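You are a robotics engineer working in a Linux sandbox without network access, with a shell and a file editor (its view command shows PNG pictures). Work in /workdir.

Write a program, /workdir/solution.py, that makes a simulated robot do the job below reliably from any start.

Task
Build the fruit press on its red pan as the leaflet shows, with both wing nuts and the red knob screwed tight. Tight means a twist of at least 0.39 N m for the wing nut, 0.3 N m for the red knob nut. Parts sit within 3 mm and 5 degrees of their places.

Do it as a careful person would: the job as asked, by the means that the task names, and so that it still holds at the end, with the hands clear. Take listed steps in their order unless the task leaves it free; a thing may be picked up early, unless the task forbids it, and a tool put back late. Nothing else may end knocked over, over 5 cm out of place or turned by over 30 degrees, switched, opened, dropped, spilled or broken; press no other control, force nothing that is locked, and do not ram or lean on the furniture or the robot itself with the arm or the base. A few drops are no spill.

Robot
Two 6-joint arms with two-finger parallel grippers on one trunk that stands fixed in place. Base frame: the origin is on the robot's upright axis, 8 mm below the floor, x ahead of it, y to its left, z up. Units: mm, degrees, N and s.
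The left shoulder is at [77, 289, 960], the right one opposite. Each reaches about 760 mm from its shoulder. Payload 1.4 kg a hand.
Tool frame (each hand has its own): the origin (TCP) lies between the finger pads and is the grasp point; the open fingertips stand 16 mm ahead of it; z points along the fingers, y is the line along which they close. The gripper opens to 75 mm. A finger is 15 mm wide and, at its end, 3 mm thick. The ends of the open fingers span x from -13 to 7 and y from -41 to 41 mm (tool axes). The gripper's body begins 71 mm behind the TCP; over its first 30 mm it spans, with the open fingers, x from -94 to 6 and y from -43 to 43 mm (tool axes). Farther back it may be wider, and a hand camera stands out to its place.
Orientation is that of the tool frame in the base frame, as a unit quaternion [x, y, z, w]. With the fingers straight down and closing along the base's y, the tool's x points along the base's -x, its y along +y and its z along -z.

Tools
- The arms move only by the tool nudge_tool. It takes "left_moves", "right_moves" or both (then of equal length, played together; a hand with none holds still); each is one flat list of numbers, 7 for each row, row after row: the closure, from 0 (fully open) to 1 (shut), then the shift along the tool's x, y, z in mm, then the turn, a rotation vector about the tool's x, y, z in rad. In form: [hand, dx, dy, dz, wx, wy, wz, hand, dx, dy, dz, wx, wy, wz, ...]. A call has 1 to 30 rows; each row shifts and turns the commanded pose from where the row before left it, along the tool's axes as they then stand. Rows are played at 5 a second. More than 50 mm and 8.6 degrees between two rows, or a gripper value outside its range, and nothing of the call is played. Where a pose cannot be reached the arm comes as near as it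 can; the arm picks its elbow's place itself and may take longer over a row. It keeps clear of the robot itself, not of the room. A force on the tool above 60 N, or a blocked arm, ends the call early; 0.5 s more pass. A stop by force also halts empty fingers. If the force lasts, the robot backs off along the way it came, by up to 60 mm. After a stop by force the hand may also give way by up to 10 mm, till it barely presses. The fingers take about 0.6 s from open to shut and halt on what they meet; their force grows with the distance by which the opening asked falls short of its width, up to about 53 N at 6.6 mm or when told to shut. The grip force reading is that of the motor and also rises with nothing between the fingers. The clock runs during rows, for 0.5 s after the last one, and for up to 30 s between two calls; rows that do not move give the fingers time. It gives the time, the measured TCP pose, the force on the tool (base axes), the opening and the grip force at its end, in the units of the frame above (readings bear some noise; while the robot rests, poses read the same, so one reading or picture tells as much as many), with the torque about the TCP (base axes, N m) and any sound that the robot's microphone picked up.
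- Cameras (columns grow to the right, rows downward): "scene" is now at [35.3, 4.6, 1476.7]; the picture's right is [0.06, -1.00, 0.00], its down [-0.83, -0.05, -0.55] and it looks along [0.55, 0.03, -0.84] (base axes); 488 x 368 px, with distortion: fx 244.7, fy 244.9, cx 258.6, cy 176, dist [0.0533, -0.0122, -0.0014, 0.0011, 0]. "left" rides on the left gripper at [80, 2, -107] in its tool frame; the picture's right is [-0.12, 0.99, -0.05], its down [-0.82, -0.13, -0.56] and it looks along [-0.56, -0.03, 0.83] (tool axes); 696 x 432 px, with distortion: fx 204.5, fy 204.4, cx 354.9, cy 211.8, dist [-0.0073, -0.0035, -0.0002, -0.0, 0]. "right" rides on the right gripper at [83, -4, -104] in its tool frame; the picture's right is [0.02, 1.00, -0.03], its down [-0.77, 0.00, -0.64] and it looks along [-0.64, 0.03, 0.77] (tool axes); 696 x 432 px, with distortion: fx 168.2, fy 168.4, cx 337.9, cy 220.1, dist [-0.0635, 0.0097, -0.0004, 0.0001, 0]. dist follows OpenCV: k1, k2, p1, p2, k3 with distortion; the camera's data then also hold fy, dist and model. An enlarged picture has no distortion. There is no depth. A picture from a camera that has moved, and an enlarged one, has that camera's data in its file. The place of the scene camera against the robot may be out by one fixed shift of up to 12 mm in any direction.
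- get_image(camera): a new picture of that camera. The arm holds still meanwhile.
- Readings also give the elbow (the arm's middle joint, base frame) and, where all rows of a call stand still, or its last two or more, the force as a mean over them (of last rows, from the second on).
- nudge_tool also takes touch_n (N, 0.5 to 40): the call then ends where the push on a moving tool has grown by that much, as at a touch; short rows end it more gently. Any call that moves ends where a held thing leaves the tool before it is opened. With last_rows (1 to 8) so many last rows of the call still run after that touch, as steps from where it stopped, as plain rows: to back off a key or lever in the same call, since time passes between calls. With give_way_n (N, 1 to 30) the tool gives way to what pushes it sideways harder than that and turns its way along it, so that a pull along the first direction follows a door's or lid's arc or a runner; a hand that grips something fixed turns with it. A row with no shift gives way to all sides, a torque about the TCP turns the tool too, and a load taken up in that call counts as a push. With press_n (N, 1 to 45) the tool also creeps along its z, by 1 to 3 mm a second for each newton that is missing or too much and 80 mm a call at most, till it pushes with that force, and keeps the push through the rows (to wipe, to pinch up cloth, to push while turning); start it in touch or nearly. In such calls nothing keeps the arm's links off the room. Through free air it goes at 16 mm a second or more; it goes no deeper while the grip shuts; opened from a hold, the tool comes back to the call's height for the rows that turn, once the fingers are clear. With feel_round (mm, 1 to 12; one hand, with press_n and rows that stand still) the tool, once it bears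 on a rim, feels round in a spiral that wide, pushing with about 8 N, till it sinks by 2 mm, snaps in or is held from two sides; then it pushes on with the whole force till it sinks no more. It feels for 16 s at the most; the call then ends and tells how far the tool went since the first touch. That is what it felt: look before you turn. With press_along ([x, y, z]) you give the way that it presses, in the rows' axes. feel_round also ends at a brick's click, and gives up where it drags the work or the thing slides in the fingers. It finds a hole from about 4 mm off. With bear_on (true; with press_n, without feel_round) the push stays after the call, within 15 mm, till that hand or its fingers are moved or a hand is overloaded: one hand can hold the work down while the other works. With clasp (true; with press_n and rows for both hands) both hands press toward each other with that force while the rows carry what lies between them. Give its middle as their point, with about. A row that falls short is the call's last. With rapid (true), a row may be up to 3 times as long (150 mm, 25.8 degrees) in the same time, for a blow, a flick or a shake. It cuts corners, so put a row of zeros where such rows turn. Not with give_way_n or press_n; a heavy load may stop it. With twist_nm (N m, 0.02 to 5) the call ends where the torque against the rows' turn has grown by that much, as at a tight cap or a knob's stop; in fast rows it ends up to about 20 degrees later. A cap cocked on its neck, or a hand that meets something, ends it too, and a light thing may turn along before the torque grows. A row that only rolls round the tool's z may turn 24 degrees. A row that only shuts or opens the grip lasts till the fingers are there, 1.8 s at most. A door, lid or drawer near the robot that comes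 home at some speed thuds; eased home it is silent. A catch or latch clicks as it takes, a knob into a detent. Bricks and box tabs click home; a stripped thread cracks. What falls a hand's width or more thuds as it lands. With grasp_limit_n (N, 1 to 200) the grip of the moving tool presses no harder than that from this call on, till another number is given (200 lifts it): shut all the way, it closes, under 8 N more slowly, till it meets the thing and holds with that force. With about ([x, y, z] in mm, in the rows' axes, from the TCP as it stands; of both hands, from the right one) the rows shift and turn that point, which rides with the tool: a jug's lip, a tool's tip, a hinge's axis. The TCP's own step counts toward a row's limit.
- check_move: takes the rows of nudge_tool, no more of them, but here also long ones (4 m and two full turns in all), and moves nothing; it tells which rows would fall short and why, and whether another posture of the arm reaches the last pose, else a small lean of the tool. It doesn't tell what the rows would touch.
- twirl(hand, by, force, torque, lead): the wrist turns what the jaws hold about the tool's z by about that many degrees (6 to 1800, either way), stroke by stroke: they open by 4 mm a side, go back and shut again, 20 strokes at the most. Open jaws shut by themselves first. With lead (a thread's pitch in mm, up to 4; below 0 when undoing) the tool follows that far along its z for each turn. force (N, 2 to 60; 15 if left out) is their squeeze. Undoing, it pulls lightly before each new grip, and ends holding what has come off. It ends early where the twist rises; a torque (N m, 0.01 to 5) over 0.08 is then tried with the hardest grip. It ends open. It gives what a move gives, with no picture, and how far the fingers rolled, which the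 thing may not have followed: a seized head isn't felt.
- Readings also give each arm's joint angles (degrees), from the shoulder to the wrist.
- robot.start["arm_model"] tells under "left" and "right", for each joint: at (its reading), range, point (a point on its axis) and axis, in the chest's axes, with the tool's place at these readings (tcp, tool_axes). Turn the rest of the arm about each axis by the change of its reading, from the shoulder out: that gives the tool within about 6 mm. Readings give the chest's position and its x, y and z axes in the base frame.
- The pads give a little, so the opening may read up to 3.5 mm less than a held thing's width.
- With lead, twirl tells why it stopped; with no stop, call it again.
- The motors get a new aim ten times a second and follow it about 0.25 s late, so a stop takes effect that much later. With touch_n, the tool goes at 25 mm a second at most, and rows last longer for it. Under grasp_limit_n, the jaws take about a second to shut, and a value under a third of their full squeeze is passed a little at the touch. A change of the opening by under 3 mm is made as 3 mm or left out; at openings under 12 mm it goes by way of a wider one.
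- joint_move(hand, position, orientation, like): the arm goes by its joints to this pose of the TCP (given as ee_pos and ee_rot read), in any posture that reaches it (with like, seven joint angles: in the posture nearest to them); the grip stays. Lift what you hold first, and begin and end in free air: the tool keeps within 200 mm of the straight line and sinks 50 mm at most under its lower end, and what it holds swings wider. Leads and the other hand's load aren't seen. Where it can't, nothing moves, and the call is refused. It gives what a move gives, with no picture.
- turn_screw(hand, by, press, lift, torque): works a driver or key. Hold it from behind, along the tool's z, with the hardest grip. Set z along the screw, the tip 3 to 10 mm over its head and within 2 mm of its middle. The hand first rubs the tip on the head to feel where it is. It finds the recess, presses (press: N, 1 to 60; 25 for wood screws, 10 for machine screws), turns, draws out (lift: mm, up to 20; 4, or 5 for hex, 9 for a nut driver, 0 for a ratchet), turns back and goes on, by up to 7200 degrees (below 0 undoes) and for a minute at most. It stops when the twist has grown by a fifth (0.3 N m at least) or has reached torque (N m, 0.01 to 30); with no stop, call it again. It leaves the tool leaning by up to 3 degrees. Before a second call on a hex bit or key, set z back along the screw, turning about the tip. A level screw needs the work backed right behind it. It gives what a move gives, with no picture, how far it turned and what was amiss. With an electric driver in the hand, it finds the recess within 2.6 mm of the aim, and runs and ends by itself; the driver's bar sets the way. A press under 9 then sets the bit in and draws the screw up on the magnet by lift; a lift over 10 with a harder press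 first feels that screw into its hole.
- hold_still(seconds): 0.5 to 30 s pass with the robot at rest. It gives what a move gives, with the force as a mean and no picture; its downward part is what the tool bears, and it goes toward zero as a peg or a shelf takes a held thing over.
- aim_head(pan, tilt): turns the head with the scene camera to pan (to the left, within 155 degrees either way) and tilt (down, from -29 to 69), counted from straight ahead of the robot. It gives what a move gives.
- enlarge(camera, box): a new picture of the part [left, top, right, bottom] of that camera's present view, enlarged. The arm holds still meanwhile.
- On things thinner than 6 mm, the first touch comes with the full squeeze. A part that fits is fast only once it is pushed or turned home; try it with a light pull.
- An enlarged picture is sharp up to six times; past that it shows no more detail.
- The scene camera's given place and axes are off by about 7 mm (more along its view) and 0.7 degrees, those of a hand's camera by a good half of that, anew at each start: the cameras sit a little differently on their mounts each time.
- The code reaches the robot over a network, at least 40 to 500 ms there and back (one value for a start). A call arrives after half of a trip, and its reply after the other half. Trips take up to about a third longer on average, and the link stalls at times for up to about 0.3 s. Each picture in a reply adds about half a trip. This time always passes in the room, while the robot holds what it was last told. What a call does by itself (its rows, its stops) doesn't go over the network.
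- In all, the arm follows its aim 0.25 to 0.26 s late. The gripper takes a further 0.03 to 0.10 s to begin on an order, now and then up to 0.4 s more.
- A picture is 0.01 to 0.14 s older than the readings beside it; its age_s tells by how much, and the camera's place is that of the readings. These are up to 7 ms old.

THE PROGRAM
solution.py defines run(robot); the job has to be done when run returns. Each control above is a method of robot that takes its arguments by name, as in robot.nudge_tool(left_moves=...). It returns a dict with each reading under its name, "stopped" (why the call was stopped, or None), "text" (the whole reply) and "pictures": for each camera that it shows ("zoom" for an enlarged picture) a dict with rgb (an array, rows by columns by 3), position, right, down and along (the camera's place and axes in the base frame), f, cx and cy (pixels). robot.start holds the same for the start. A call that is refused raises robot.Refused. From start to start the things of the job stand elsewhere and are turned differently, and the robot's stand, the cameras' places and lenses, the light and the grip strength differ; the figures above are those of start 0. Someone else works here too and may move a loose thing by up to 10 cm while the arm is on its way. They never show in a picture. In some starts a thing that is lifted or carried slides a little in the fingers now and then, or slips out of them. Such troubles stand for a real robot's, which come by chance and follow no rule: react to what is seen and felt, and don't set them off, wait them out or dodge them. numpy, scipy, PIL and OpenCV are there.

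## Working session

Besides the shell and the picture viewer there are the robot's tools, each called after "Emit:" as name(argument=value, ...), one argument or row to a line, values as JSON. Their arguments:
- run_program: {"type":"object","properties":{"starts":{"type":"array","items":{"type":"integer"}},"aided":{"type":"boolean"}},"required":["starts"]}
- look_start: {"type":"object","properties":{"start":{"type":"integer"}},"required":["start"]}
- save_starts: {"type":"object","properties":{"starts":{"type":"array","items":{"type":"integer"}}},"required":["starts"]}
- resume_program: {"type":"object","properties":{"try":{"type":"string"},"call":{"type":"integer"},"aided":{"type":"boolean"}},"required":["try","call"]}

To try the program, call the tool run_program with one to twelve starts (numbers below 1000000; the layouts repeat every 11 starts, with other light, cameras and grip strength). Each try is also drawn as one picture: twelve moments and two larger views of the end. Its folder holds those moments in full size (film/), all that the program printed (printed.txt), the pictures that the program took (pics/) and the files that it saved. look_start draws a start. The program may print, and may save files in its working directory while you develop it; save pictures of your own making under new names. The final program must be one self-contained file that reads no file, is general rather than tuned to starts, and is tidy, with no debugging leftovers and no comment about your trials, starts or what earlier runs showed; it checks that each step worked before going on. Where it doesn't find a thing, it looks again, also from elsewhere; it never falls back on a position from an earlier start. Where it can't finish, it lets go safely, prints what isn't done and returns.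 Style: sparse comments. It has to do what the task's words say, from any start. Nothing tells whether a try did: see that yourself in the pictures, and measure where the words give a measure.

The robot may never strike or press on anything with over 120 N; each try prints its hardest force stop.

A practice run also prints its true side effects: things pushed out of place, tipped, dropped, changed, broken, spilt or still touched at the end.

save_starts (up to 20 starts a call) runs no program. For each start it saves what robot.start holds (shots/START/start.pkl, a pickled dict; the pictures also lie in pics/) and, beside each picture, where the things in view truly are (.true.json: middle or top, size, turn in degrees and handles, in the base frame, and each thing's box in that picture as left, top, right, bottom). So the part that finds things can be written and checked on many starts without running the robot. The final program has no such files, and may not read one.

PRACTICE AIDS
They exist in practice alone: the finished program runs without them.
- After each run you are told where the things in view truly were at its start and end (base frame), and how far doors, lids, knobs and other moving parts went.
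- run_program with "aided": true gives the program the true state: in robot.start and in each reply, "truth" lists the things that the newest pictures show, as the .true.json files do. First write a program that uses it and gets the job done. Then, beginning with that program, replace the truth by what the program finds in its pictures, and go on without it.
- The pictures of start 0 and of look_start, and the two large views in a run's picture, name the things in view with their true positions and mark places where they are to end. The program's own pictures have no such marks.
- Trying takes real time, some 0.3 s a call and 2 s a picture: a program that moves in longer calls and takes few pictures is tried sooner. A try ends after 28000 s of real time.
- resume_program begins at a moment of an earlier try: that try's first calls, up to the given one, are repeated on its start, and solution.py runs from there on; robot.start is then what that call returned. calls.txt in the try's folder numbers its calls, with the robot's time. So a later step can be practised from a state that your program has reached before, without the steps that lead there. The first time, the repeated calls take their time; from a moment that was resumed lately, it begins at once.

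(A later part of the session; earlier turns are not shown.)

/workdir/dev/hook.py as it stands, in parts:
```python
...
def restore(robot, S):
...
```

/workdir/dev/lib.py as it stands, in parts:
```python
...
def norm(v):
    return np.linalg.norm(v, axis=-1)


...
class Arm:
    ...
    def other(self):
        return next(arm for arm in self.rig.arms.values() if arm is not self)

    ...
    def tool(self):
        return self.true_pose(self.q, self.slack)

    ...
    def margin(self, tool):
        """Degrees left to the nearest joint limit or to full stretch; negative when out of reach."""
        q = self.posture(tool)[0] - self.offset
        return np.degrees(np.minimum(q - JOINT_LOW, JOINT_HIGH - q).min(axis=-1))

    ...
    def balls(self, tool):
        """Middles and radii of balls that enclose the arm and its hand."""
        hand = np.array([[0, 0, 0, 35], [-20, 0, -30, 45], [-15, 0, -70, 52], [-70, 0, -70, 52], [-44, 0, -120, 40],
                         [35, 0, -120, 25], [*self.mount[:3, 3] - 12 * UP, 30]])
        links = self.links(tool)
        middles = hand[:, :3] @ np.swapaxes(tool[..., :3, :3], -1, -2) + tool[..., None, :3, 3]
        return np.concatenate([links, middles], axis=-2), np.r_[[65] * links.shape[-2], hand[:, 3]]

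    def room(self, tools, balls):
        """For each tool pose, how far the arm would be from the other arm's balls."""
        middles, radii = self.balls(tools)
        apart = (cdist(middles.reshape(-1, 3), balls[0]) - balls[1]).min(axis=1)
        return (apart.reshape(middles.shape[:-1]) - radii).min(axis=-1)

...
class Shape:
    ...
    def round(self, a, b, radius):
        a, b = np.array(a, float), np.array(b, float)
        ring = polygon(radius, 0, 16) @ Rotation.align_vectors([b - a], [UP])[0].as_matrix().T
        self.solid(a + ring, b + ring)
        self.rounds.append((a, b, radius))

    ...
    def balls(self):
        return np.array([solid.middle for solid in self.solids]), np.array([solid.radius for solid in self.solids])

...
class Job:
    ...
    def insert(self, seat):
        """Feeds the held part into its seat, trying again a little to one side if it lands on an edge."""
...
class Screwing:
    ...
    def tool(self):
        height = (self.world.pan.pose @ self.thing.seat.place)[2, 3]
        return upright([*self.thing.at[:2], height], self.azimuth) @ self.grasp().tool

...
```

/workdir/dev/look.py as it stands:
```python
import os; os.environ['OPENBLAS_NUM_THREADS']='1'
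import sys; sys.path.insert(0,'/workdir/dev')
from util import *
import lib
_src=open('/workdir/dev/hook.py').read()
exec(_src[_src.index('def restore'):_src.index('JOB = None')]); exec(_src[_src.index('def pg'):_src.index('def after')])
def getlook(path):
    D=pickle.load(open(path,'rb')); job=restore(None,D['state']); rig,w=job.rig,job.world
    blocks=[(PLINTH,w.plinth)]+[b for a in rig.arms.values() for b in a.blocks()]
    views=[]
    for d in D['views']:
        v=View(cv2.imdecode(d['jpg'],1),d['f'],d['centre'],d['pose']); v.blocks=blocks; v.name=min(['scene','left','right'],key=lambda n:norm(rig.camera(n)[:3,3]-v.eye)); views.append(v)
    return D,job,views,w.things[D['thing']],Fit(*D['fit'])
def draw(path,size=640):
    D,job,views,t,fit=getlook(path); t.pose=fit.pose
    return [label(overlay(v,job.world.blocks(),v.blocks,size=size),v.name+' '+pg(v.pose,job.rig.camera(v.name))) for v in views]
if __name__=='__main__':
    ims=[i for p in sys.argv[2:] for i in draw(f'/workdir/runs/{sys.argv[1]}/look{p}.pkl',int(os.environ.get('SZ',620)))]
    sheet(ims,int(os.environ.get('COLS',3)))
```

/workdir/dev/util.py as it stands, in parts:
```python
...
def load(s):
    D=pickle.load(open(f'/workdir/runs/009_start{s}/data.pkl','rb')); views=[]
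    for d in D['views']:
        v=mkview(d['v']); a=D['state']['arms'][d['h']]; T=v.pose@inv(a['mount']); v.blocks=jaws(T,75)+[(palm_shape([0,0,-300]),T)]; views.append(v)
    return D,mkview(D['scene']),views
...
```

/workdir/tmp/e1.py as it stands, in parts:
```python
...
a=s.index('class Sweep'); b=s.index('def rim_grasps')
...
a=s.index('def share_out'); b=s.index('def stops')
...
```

```bash
cd /workdir && cp solution.py tmp/sol_037.py && awk '$1>=355' runs/037_start27/log.txt | cut -c1-230 | grep -v "anchor\|standing" | head -70
```

```text
 357   630   889     descended [-1.   0.2 -0.7][ 0.1 -0.  -0.2] [-0.4  0.4  0.5]
 358   631   890     gripped 17.4 [-0.9  0.6 -0.9] [0.1 0.6 0.2]
 363   640   901     in_hand q0.67 s2.3 [1.6 0.1 1.5][ 0.2  0.6 -0.2]
 365   645   906     aimed [ 0.2 -0.1  0.4] [ 0.6 -0.7 -0.6]
 366   647   908     sink 150.9 [ 0.2 -0.2  0.4] [ 0.8 -0.1 -0.7] 17.4
 367   649   911     sink 112.8 [-0.3  0.2  2.1] [ 0.9  0.1 -0.5] 17.4
 368   651   913     sink 74.7 [0.3 0.1 2. ] [-0.1  0.9  1. ] 17.4
 369   653   916     sink 36.6 [0.1 0.2 0.5] [ 1.2  0.2 -0.1] 17.4
 370   655   920     sink -1.5 [-0.4 -0.1 -1.8] [-0.2  0.6  1. ] 17.4
 375   658   926   SEATED long sleeve q0.77 s1.6 [ 0.5 -0.4  1.9][-0.1 -0.  -0.1]
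 378   670   932 STATE 378 
 381   670   937   ASKEW []
 381   670   937 MOVE long sleeve [ 376.6 -433.2  733.7] right direct cost 3.8 tilt 60 w 18.4 short 0.0
 392   691   959   !! nudge_tool stopped in row 2 (right hand): the force on the tool passed its limit at 68 N (the readings are from after the stop); the commanded pose is now the measured one ['stopped in row 2 (right hand): the
 392   691   959 TROUBLE the arm was stopped (stopped in row 2 (right hand): the force on the tool passed its limit at 68 N (the readings are from after the stop); the commanded pose is now the measured one) ['fill', 'pick', 'desc
 392   691   959 STATE 392 to recover
 408   700   975   SEEK [[ 300.2 -358.4  735.7]
 [ 377.6 -434.5  734.2]]
 409   700   984   FOUND plate [ 347.  -389.   734.5] up 1.00 least 0.42 q0.73 s2.0
 409   700   988   FOUND long sleeve [ 440.2 -482.8  753.3] up 0.00 least 0.42 q0.59 s2.0
 409   700   988 STATE 409 recovered
 409   700   989 MOVE long sleeve [ 440.2 -482.8  753.3] right direct cost 7.6 tilt 82 w 18.4 short 31.8
 413   723  1001 TROUBLE the long sleeve is no longer where it was ['persist', '<lambda>', 'finish', 'fill', 'pick']
 413   723  1001 STATE 413 to recover
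 429   729  1017 STATE 429 recovered
 429   729  1019 MOVE long sleeve [ 439.8 -481.3  754. ] right direct cost 7.3 tilt 68 w 18.4 short 0.0
 439   754  1036     descended [ 0.7 -2.1  0.9][-0.4 -0.3 -0. ] [0.4 0.5 0.1]
 441   756  1039 TROUBLE the fingers have missed the long sleeve ['persist', '<lambda>', 'finish', 'fill', 'pick']
 441   756  1039 STATE 441 to recover
 457   763  1057   SEEK [[ 443.7 -487.2  754.1]]
 459   763  1067   FOUND long sleeve [ 439.  -530.8  748.6] up 0.02 least 0.42 q0.49 s3.0
 459   763  1067 STATE 459 recovered
 459   763  1069 MOVE long sleeve [ 439.  -530.8  748.6] right direct cost 9.2 tilt 68 w 18.4 short 0.0
 463   783  1079 TROUBLE the long sleeve is no longer where it was ['persist', '<lambda>', 'finish', 'fill', 'pick']
 463   783  1079 STATE 463 to recover
 479   789  1096   SEEK [[ 439.  -530.8  748.6]]
 481   789  1106   FOUND long sleeve [ 449.  -398.3  749. ] up -0.02 least 0.42 q0.52 s3.0
 481   789  1106 STATE 481 recovered
 481   789  1107 MOVE long sleeve [ 449.  -398.3  749. ] right direct cost 9.6 tilt 82 w 18.4 short 31.8
 490   818  1122     descended [-0.6 -1.3  0.5][0. 0. 0.] [-0.1 -0.1  0.9]
 492   821  1127 TROUBLE the fingers have missed the long sleeve ['persist', '<lambda>', 'finish', 'fill', 'pick']
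 492   821  1127 STATE 492 to recover
 508   828  1146   SEEK [[ 453.3 -334.3  749.5]]
 510   828  1157   FOUND long sleeve [ 376.4 -432.5  733.3] up 1.00 least 0.42 q0.60 s2.2
 510   828  1157 STATE 510 recovered
 510   828  1157 MOVE long sleeve [ 376.4 -432.5  733.3] right direct cost 6.0 tilt 45 w 18.4 short 19.3
 514   846  1167 TROUBLE the long sleeve is no longer where it was ['persist', '<lambda>', 'finish', 'fill', 'pick']
 514   846  1167 STATE 514 to recover
 530   851  1185 STATE 530 recovered
 530   851  1187 MOVE long sleeve [ 377.9 -431.3  732.8] right direct cost 7.8 tilt -30 w 18.4 short 0.0
 535   867  1200 TROUBLE the long sleeve is no longer where it was ['persist', '<lambda>', 'finish', 'fill', 'pick']
 535   867  1200 Traceback (most recent call last):
  File "solution.py", line 2611, in run
    for seat in P.order(todo): job.persist(lambda: finish(job,P,seat)); job.persist(job.straighten)
                               ~~~~~~~~~~~^^^^^^^^^^^^^^^^^^^^^^^^^^^^
  File "solution.py", line 2302, in persist
    return step()
  File "solution.py", line 2611, in <lambda>
    for seat in P.order(todo): job.persist(lambda: finish(job,P,seat)); job.persist(job.straighten)
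                                                   ~~~~~~^^^^^^^^^^^^
  File "solution.py", line 2461, in finish
    job.fill(planner, seat)
    ~~~~~~~~^^^^^^^^^^^^^^^
  File "solution.py", line 2503, in new
    r = old(s, *a, **k); fn(s, r, *a); return r
  File "solution.py", line 2201, in fill
    self.pick(move)
    ~~~~~~~~~^^^^^^
  File "solution.py", line 2503, in new
    r = old(s, *a, **k); fn(s, r, *a); return r
```

```bash
cd /workdir && awk '$1>=860' runs/037_start28/log.txt | cut -c1-230 | head -50; grep "BORE\|BEAR" runs/037_start*/log.txt | cut -c1-110
```

```text
 861  1647  2602     anchor q0.58 s0.8 [-0.1 -0.5 -0.6][-0.  -0.  -0.3]
 861  1647  2603   SEATED handle q0.64 s2.0 [ 0.1  0.1 -1.4][-0.4 -0.  -0.1]
 863  1655  2608 STATE 863 
 866  1655  2613     anchor q0.55 s2.5 [-0.4 -0.1 -0.4][ 0.  -0.  -0.4]
 866  1655  2614   ASKEW []
 866  1655  2614 MOVE knob [ 197.5 -147.9  755.2] left direct cost 2.2 tilt 45 w 31.3 short 0.0
 870  1666  2622     standing q0.47 s1.0 [0.7 1.4 0.1][-0.  -0.1 -0. ]
 874  1674  2626     descended [-0.  -0.9  0.9][ 0.1  0.2 -0.1] [ 0.1 -0.9 -0.5]
 875  1675  2628     gripped 30.6 [ 0.8 -1.2  1.3] [0.  0.4 1.2]
 879  1679  2636     anchor q0.53 s0.9 [-0.8 -0.3  0.2][ 0.  0. -0.]
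 879  1679  2637     in_hand q0.49 s1.9 [ 0.4 -0.8  1.7][ 0.4 -0.  -0.4]
 881  1685  2642     aimed [-0.6  0.1 -0.4] [ 4.1 -2.6  1.8]
 882  1687  2646     sink 5.0 [-3.2  2.2 -4.5] [ 0.1 -0.1  0. ] 30.6
 883  1688  2649     sink 5.0 [-2.6  2.8 -4.5] [ 0.8 -1.2  1.8] 30.6
 884  1690  2652   !! nudge_tool None ['heard: thud']
 888  1691  2657     anchor q0.57 s0.9 [-0.8 -0.  -0.3][-0.   0.  -0.1]
 888  1691  2657   SEATED knob q0.19 s2.1 [ 0.1 -0.6 22.2][ 0.3 -5.9 -0. ]
 888  1691  2657 TROUBLE the knob doesn't sit in its place ['<module>', 'run', 'persist', '<lambda>', 'finish', 'fill']
 888  1691  2657 STATE 888 to recover
 904  1699  2674     anchor q0.58 s1.4 [-0.9 -0.1 -0.1][-0.  -0.  -0.1]
 904  1699  2674     standing q0.16 s2.5 [ 0.2 -1.2  1. ][ 0.1 -0.1 -0. ]
 904  1699  2674   SEEK [[ 419.4  -89.1 1017.5]]
 906  1699  2695   FOUND knob [474.6  38.5 765.9] up 0.03 least 0.42 q0.65 s2.0
 906  1699  2695 STATE 906 recovered
 906  1699  2696 TROUBLE no arm can bring a knob to its place ['persist', '<lambda>', 'finish', 'fill', 'next_move']
 906  1699  2696 STATE 906 to recover
 920  1699  2717     anchor q0.59 s2.9 [-0.6 -0.2 -0.3][-0.  -0.  -0.3]
 920  1699  2718     standing q0.63 s2.0 [ 0. -0.  0.][ 0.1 -0.1  0. ]
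 920  1699  2718 STATE 920 recovered
 920  1699  2719 TROUBLE no arm can bring a knob to its place ['persist', '<lambda>', 'finish', 'fill', 'next_move']
 920  1699  2719 STATE 920 to recover
 934  1699  2735     anchor q0.59 s2.9 [-0.6 -0.2 -0.3][-0.  -0.  -0.3]
 934  1699  2736     standing q0.62 s2.0 [-0.1 -0.   0.1][-0.  0.  0.]
 934  1699  2736 STATE 934 recovered
 934  1699  2736 TROUBLE no arm can bring a knob to its place ['persist', '<lambda>', 'finish', 'fill', 'next_move']
 934  1699  2736 STATE 934 to recover
 948  1699  2753     anchor q0.59 s2.9 [-0.6 -0.2 -0.3][-0.  -0.  -0.3]
 948  1699  2754     standing q0.62 s2.0 [-0. -0.  0.][ 0.1 -0.1  0. ]
 948  1699  2754 STATE 948 recovered
 948  1699  2755 TROUBLE no arm can bring a knob to its place ['persist', '<lambda>', 'finish', 'fill', 'next_move']
 948  1699  2755 Traceback (most recent call last):
  File "solution.py", line 2611, in run
    for seat in P.order(todo): job.persist(lambda: finish(job,P,seat)); job.persist(job.straighten)
                               ~~~~~~~~~~~^^^^^^^^^^^^^^^^^^^^^^^^^^^^
  File "solution.py", line 2302, in persist
    return step()
  File "solution.py", line 2611, in <lambda>
    for seat in P.order(todo): job.persist(lambda: finish(job,P,seat)); job.persist(job.straighten)
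                                                   ~~~~~~^^^^^^^^^^^^
  File "solution.py", line 2461, in finish
runs/037_start28/log.txt: 686  1281  1829   BEAR yaw 62 [  5.1  15.  -40.   30. ]
runs/037_start28/log.txt: 702  1307  1916   BORE 0.67 held 4.7 [-0.8 -0.8  0.7][-0.5  0.3 -0.1] [ 0.8 -0.4 -0.
runs/037_start28/log.txt: 789  1536  2353   BEAR yaw 65 [  6.4  37.5 -45.   25. ]
runs/037_start28/log.txt: 805  1563  2446   BORE 0.67 held 5.4 [ 0.1 -0.5  1.3][-0.4 -0.2  0.5] [1.5 1.6 1.5]
runs/037_start29/log.txt: 719  1326  1870   BEAR yaw 115 [ 6.7 60.  10.  80. ]
runs/037_start29/log.txt: 737  1354  1968   BORE 0.65 held 4.5 [-1.4  0.1 -2.3][0.1 0.8 0.7] [ 0.1 -0.7 -0.4]
runs/037_start29/log.txt: 820  1570  2403   BEAR yaw -61 [ 13.1  37.5 -10.   60. ]
runs/037_start29/log.txt: 835  1594  2488   BORE 0.15 held 4.5 [ 0.9  1.  -1.2][-0.  -0.3  0.1] [ 0.3 -0.7 -0.
runs/037_start29/log.txt: 835  1594  2488   BEAR yaw -96 [  5.6  30.  -20.   50. ]
runs/037_start29/log.txt: 848  1614  2568   BORE 0.77 held 4.5 [ 0.8  0.9 -1.2][-0.  -0.3  0.1] [-0.7 -0.1  1.
runs/037_start29/log.txt:1003  2010  3371   BEAR yaw 103 [  7.6  37.5 -45.    5. ]
runs/037_start29/log.txt:1020  2034  3461   BORE 0.52 held 4.5 [ 0.6  0.2 -2. ][-0.1 -0.   0.1] [-0.2  0.5  1.
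runs/037_start30/log.txt: 747  1588  2146   BEAR yaw -92 [  6.6  60.  -10.   60. ]
runs/037_start30/log.txt: 762  1616  2240   BORE 0.73 held 4.6 [ 0.7  0.4 -0.6][-0.2  0.   0. ] [-1.4  0.1  2.
runs/037_start30/log.txt: 853  1905  2814   BEAR yaw 96 [  9.6  37.5 -25.   45. ]
runs/037_start30/log.txt: 869  1935  2903   BORE 0.72 held 4.6 [0.1 0.6 0.5][ 0.1  0.1 -0. ] [-0.6 -0.5 -0.6]
runs/037_start30/log.txt:1014  2331  3613   BEAR yaw 96 [  8.  45. -45.   5.]
runs/037_start30/log.txt:1032  2361  3717   BORE 0.53 held 4.6 [ 0.4 -0.2 -1.2][-0.  -0.1 -0.2] [ 0.  -0.5  0.
```

```bash
cd /workdir && ls runs/037_start28/look8[6-9]* runs/037_start27/look3[7-9]* runs/037_start27/look4[0-1]*; sed -n '876,890p' runs/037_start28/calls.txt | cut -c1-200; COLS=3 SZ=500 python3 dev/look.py 037_start28 879_hand 888_seat
```

```text
runs/037_start27/look375_seat.pkl
runs/037_start27/look381_lean.pkl
runs/037_start27/look386_stand.pkl
runs/037_start27/look408_seek.pkl
runs/037_start27/look408_stand.pkl
runs/037_start27/look413_stand.pkl
runs/037_start28/look861_seat.pkl
runs/037_start28/look866_lean.pkl
runs/037_start28/look870_stand.pkl
runs/037_start28/look879_hand.pkl
runs/037_start28/look888_seat.pkl
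876 1679.3 s nudge_tool
877 1679.4 s enlarge
878 1679.6 s enlarge
879 1679.7 s enlarge
880 1683.3 s nudge_tool
881 1685.1 s nudge_tool
882 1687.1 s nudge_tool
883 1688.2 s nudge_tool
884 1689.6 s nudge_tool
885 1691.4 s nudge_tool
886 1691.5 s enlarge
887 1691.6 s enlarge
888 1691.8 s enlarge
889 1697.7 s nudge_tool
890 1698.9 s nudge_tool
```

View /workdir/tmp/a.png

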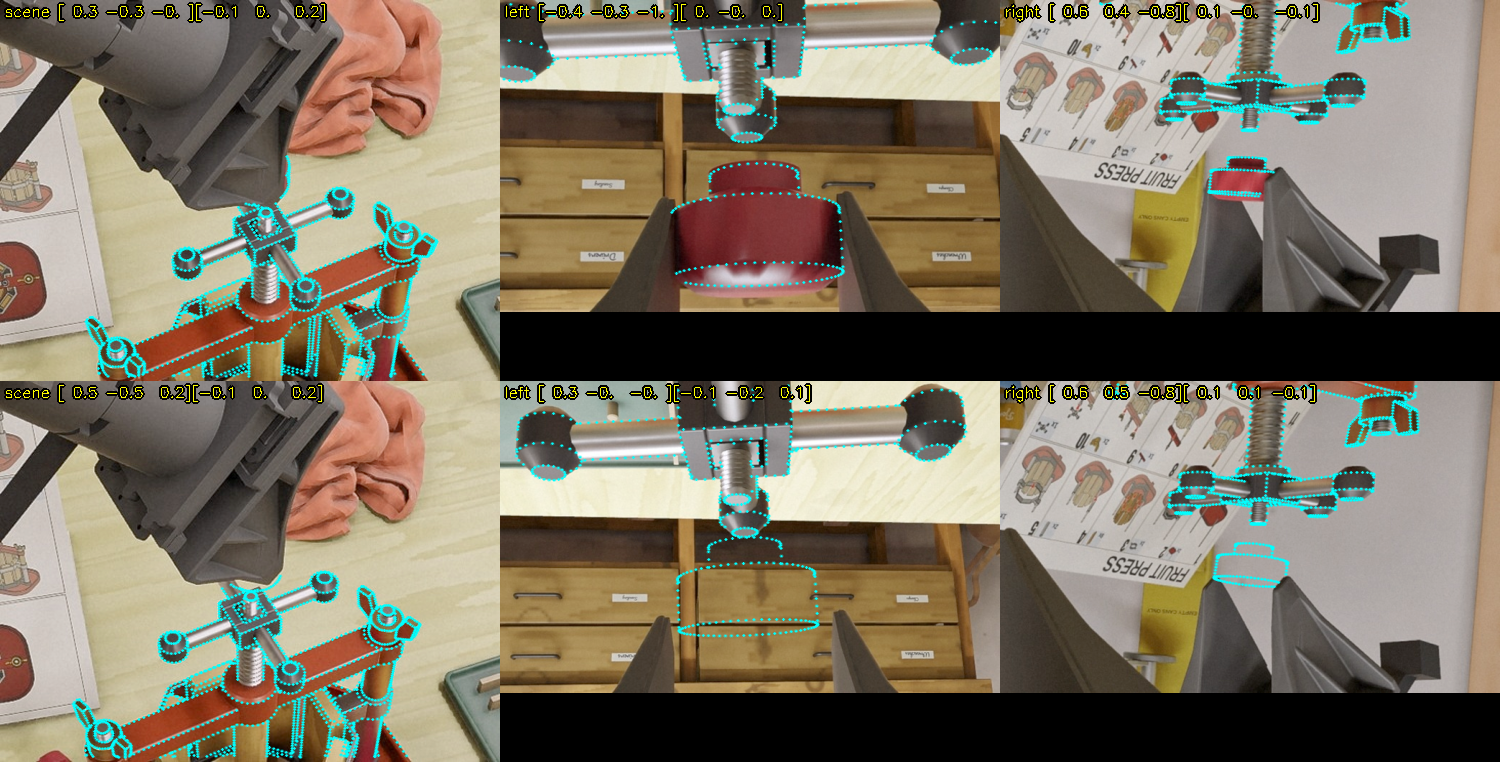

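```bash
cd /workdir && cat dev/look.py; cat > tmp/d8.py <<'EOF'
import sys; sys.path.insert(0,'dev')
from look import *
import pickle
d=pickle.load(open('runs/037_start28/look879_hand.pkl','rb')); job=restore(None,d['state']); a=job.move.arm
print(np.degrees(a.q), np.degrees(a.wish-a.q).round(2)*10, np.degrees(a.bias)*10, a.force, a.tool()[:3,3], a.margin(a.tool()))
print('other',a.other.tool()[:3,3], a.room(a.tool()[None],a.other.balls(a.other.tool())))
d=pickle.load(open('runs/037_start28/look888_seat.pkl','rb')); job=restore(None,d['state']); a=job.rig.arms['left']
print(np.degrees(a.q), np.degrees(a.wish-a.q).round(2)*10, np.degrees(a.bias)*10, a.force, a.tool()[:3,3], a.margin(a.tool()))
EOF
python3 tmp/d8.py; grep -h "aimed" runs/03[4-7]_start*/log.txt | python3 -c "
import sys,re,numpy as np
R=np.array([[float(x) for x in re.findall(r'-?\d+\.\d*',l.split('aimed')[1])] for l in sys.stdin])
print(len(R)); f=np.linalg.norm(R[:,3:],axis=1); print(np.sort(f)[-12:].round(1), np.median(f)); print(np.sort(np.linalg.norm(R[:,:2],axis=1))[-12:].round(1))"; grep -h -A9 "MOVE knob\|MOVE nut" runs/03[4-7]_start*/log.txt | grep "aimed\|sink" | cut -c17-90 | paste - - - | cut -c1-200
```

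```text
import os; os.environ['OPENBLAS_NUM_THREADS']='1'
import sys; sys.path.insert(0,'/workdir/dev')
from util import *
import lib
_src=open('/workdir/dev/hook.py').read()
exec(_src[_src.index('def restore'):_src.index('JOB = None')]); exec(_src[_src.index('def pg'):_src.index('def after')])
def getlook(path):
    D=pickle.load(open(path,'rb')); job=restore(None,D['state']); rig,w=job.rig,job.world
    blocks=[(PLINTH,w.plinth)]+[b for a in rig.arms.values() for b in a.blocks()]
    views=[]
    for d in D['views']:
        v=View(cv2.imdecode(d['jpg'],1),d['f'],d['centre'],d['pose']); v.blocks=blocks; v.name=min(['scene','left','right'],key=lambda n:norm(rig.camera(n)[:3,3]-v.eye)); views.append(v)
    return D,job,views,w.things[D['thing']],Fit(*D['fit'])
def draw(path,size=640):
    D,job,views,t,fit=getlook(path); t.pose=fit.pose
    return [label(overlay(v,job.world.blocks(),v.blocks,size=size),v.name+' '+pg(v.pose,job.rig.camera(v.name))) for v in views]
if __name__=='__main__':
    ims=[i for p in sys.argv[2:] for i in draw(f'/workdir/runs/{sys.argv[1]}/look{p}.pkl',int(os.environ.get('SZ',620)))]
    sheet(ims,int(os.environ.get('COLS',3)))
[-39.3  33.3  56.6  51.5  22.8  26.6] [-4.   6.9 -8.6  1.2  5.3 -1. ] [ 0.3 -2.   6.6 -3.8 -0.4  7.4] [ 3.7 -3.   1.6] [ 418.   -77.4 1040.9] 28.60490727493122
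other [ 342.  -471.5 1063.2] [302.5]
[-39.9  34.9  52.5  53.8  22.8  26.8] [ 2.2 -6.3 10.1 -3.1  1.3  0.3] [-1.2  3.4 -5.7  0.9  2.2  5.7] [-0.2  1.  -0.3] [ 417.8  -83.3 1048.2] 24.47265876145667
269
[4.3 4.3 4.4 4.4 4.4 4.5 4.6 4.8 4.8 4.8 5.2 6. ] 1.2409673645990857
[ 1.6  1.6  1.7  1.7  1.7  2.   2.   2.   2.1  2.2 16.2 19.4]
     aimed [-0.4  0.1 -0.8] [0.9 0.2 0.6]	     sink 8.3 [-0.3  0.3 -0.5] [0.8 0.5 0.3] 42.1	     sink 5.0 [-0.4  0.3  0.2] [0.9 0.9 1.8] 42.1
     aimed [ 0.1 -0.3  2.1] [1.5 1.9 0.1]	     sink 7.8 [-0.2  0.2  0.3] [ 0.8  0.2 -0.5] 18.7	     sink 5.0 [-0.1  0.6  1. ] [-0.5  1.3 -0.1] 18.7
     aimed [0.5 0.1 0.8] [ 0.3  0.  -0.8]	     sink 7.8 [ 0.3 -0.4  4.9] [ 2.3 -1.6 -3.4] 17.9	     sink 5.0 [ 0.1 -0.5  2.5] [ 0.5 -0.2 -0.1] 17.9
     aimed [ 0.9 -1.2  0.1] [0.8 0.  0.2]	     sink 5.0 [-0.2 -0.7  0.4] [2.3 1.2 0.5] 29.2	     sink 5.0 [-0.2 -0.7  0.4] [ 1.3  0.4 -0.7] 29.2
     aimed [ 0.3 -0.2  0.7] [ 4.1 -1.2  0. ]	     sink 7.5 [ 0.2 -0.2 -1.6] [ 0.5  0.1 -1.3] 17.6	     sink 5.0 [-0.2  0.2 -1.3] [ 1.1 -0.1 -0.1] 17.6
     aimed [ 0.2 -0.2  1.3] [-0.2 -1.   0.4]	     sink 7.5 [ 0.3  0.5 -0. ] [ 0.8  0.2 -1.1] 17.6	     sink 5.0 [-0.1  0.5 -0.9] [-0.3 -0.2 -0.9] 17.6
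     aimed [-0.  -0.5 -0.2] [ 0.4 -0.1  1.2]	     sink 5.0 [ 0.1 -0.5 -3.9] [-0.2 -0.7  0.2] 28.3	     sink 5.0 [ 0.1 -0.5 -3.9] [ 0.2 -0.2  0.2] 28.3
     aimed [ 0.1  1.3 -1.1] [ 0.4 -0.8  0. ]	     sink 7.6 [-0.5  1.1 -2.6] [ 1.  -0.3  0.3] 41.6	     sink 5.0 [-0.3  1.  -2.5] [ 0.7 -0.3 -0.2] 41.6
     aimed [ 1.6 -0.5  2.1] [0.4 0.7 0.2]	     sink -2.5 [ 0.2  0.7 -1.4] [-0.6  0.6  0.5] 17.6	     aimed [ 0.3 -0.4 -0.2] [ 1.6 -0.3  0.1]
     sink 7.6 [-0.3  0.2 -1. ] [ 0.6 -0.8  0.7] 41.9	     sink 5.0 [-0.3  0.3 -1.4] [ 0.8 -0.8  0.1] 41.9	     aimed [0.7 0.4 0.9] [ 1.  -0.8  0.1]
     sink 5.0 [-1.4  1.  -4.6] [ 0.4 -0.2  0.5] 28.5	     aimed [-0.3 -0.3  1.2] [ 1.  -0.3 -0.2]	     sink 8.3 [-0.3 -0.4  1.1] [ 0.5  0.3 -0.4] 42.8
     sink 5.0 [-0.4  0.6  0.4] [2.  1.4 4.2] 42.8	     aimed [0.  1.1 0.1] [ 0.  -0.2  0. ]	     sink -2.5 [-0.   0.9 -4.6] [-1.2 -0.7  2.6] 20.2
     aimed [-0.1 -0.2  0.6] [ 0.8  0.4 -0.6]	     sink 8.3 [-0.3 -0.  -0.1] [ 1.2 -0.3 -0.8] 18.4	     sink 5.0 [-0.   0.2 -0.2] [0.  0.8 1. ] 18.4
     aimed [ 0.5 -0.4 -1.6] [0.6 1.  0.2]	     sink 5.0 [ 0.1  0.1 -2.7] [-0.8  0.2  1.5] 30.2	     sink 5.0 [ 0.   0.1 -2.6] [-0.3  0.1 -0.1] 30.2
     aimed [-0.9 -0.4 -3.8] [ 0.8 -0.1 -0.5]	     sink 8.9 [-0.6 -0.1 -1.8] [0.  0.3 0.4] 19.7	     sink 5.0 [-0.3 -0.1 -0.2] [ 1.7  0.8 -0.4] 19.7
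     aimed [-0.7  0.   1.4] [ 1.2 -0.5  0.2]	     sink 8.9 [-0.5 -0.  -8.8] [-0.1 -0.1  1.4] 18.8	     sink 26.9 [-0.7 -0.6  2.1] [-4.7 -0.3 -0.9] 18.8
     aimed [ 0.8 -0.2  1.7] [2.  0.1 0.2]	     sink 5.0 [-0.3  0.1 -1.1] [2.3 0.6 1.7] 30.4	     sink 5.0 [-0.3  0.2 -1.1] [2.2 0.  1.5] 30.4
     aimed [-0.  -0.3 -1.8] [3.7 2.4 0.4]	     sink 7.8 [-0.8  1.  -0.6] [ 1.4  0.4 -0.4] 17.9	     sink 5.0 [-0.5  0.6 -0.1] [ 1.4  0.7 -0.3] 17.9
     aimed [-0.5 -0.2 -0.6] [-0.1  0.   0. ]	     sink 7.8 [-0.2  0.  -0.4] [ 0.7 -0.9  1.4] 17.9	     sink 5.0 [ 0.2 -0.   1.4] [ 0.4 -0.4  1.3] 17.9
     aimed [ 0.3 -0.3  0. ] [ 0.3 -0.1 -0.5]	     sink 5.0 [-0.1 -1.3 -0.3] [ 1.4  0.2 -0.1] 28.8	     aimed [-0.1 -0.6 -1.1] [-0.3  0.5 -1.2]
     sink 8.7 [-0.8  0.   1.7] [0.9 1.  0.5] 19.8	     sink 5.0 [-1.   0.1 -0.9] [ 1.6  0.3 -0.4] 19.8	     aimed [-0.5  0.2  1.4] [-0.5  0.1 -0.5]
     sink 8.7 [ 0.1  1.3 -0.7] [-0.4  1.   1.2] 19.8	     sink 5.0 [0.3 0.4 1.1] [-1.2  0.8  1.4] 19.8	     aimed [-0.6  0.1 -0.4] [ 4.1 -2.6  1.8]
     sink 5.0 [-3.2  2.2 -4.5] [ 0.1 -0.1  0. ] 30.6	     sink 5.0 [-2.6  2.8 -4.5] [ 0.8 -1.2  1.8] 30.6	     aimed [-0.2 -0.1 -0.3] [0.9 2.5 0.8]
     sink 7.8 [-0.2  1.2 -3.8] [-0.5  0.8 -0.4] 42.0	     sink 5.0 [-0.3  0.8 -3.3] [1.3 0.1 0.1] 42.0	     aimed [ 0.1 -0.5  1.5] [ 2.  -0.6 -0.3]
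     sink 7.8 [ 0.  -0.3 -0.3] [ 1.3 -0.4 -0.2] 18.6	     sink 5.0 [ 0.3 -0.1  0.9] [ 1.  -0.3  0.9] 18.6	     aimed [ 0.1  0.2 -1.7] [ 1.1 -0.2  0.6]
     sink 5.0 [ 0.2  0.3 -4.9] [ 0.7 -0.2  0.5] 29.1	     aimed [-1.2  0.9 -0.7] [-0.6  0.9  0.5]	     sink -2.5 [-1.2  0.3 -2.2] [-1.3  1.3  0.7] 18.6
     aimed [0.9 1.8 0.9] [ 2.8 -1.9 -0.6]	     sink 8.4 [0.2 0.6 1.4] [0.2 0.  0.1] 43.8	     sink 5.0 [0.4 1.2 1.3] [ 0.5 -1.  -0.1] 43.8
     aimed [-0.4 -0.1  0.4] [ 0.7 -0.1 -0.1]	     sink 8.4 [ 0.6 -1.8  4. ] [ 1.  -0.6 -1.2] 19.5	     sink 5.0 [ 0.7 -1.7  0.9] [ 0.5 -0.2  0.3] 19.5
     aimed [-0.1 -0.8  2.4] [-3.3  1.2 -1.7]	     sink 5.0 [-1.6  0.2 -5. ] [-0.1 -0.7  0.7] 30.2	     sink 19.8 [ 0.5 -0.5  1.7] [-0.5  0.3 -1. ] 30.2
```

```bash
cd /workdir && awk '$1>=381 && $1<=414' runs/037_start27/log.txt | cut -c1-150; sed -n '382,395p' runs/037_start27/calls.txt;  COLS=3 SZ=500 python3 dev/look.py 037_start27 386_stand 413_stand 514_stand
```

```text
 381   670   936     anchor q0.55 s3.0 [-0.2 -0.1  0.5][-0.  -0.  -0.3]
 381   670   937   ASKEW []
 381   670   937 MOVE long sleeve [ 376.6 -433.2  733.7] right direct cost 3.8 tilt 60 w 18.4 short 0.0
 386   681   946     standing q0.46 s1.1 [ 1.  -1.3  0.4][-0.2  0.1 -0. ]
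 392   691   959   !! nudge_tool stopped in row 2 (right hand): the force on the tool passed its limit at 68 N (the readings are from after the stop);
 392   691   959 TROUBLE the arm was stopped (stopped in row 2 (right hand): the force on the tool passed its limit at 68 N (the readings are from aft
 392   691   959 STATE 392 to recover
 408   700   973     anchor q0.67 s1.5 [ 0.5 -0.5  0. ][-0.   0.  -0.1]
 408   700   974     standing q0.73 s1.0 [-0.3  0.   0.7][ 0.2 -0.1 -0.2]
 408   700   974     standing q0.08 s1.9 [-4.8  4.1  0.4][ 0.2  0.1 -0. ]
 408   700   974     standing q0.72 s1.5 [ 0.1  0.  -0.2][0.3 0.3 0.2]
 408   700   974     standing q0.61 s1.8 [ 0.6 -0.7 -0.6][-0.  -0.1  0. ]
 408   700   974     standing q0.87 s1.0 [-0.1 -0.  -0. ][-0.  0. -0.]
 408   700   974     standing q0.75 s1.0 [-0.1  0.3  0.2][ 0.1 -0.  -0.1]
 408   700   974     standing q0.68 s1.3 [ 0.3 -0.1 -0.6][-0.  -0.   0.5]
 408   700   975     standing q0.47 s2.0 [ 0.5 -0.6 -1.8][-0. -0.  0.]
 408   700   975     standing q0.75 s1.5 [ 1.5 -1.6 -2. ][-0.  -0.1  0. ]
 408   700   975     standing q0.78 s1.5 [ 0.6 -0.8 -0.8][ 0.  0. -0.]
 408   700   975   SEEK [[ 300.2 -358.4  735.7]
 409   700   984   FOUND plate [ 347.  -389.   734.5] up 1.00 least 0.42 q0.73 s2.0
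 409   700   988   FOUND long sleeve [ 440.2 -482.8  753.3] up 0.00 least 0.42 q0.59 s2.0
 409   700   988 STATE 409 recovered
 409   700   989 MOVE long sleeve [ 440.2 -482.8  753.3] right direct cost 7.6 tilt 82 w 18.4 short 31.8
 413   723  1001     standing q0.36 s2.0 [ 1.8 -1.9 -2.6][-1.6  0.6 -0.3]
 413   723  1001 TROUBLE the long sleeve is no longer where it was ['persist', '<lambda>', 'finish', 'fill', 'pick']
 413   723  1001 STATE 413 to recover
382 673.7 s nudge_tool
383 680.1 s nudge_tool
384 680.9 s nudge_tool
385 681.0 s enlarge
386 681.1 s enlarge
387 683.1 s nudge_tool
388 684.9 s nudge_tool
389 686.7 s nudge_tool
390 688.4 s nudge_tool
391 690.2 s nudge_tool
392 691.0 s nudge_tool
393 697.6 s nudge_tool
394 699.2 s nudge_tool
395 700.4 s nudge_tool
```

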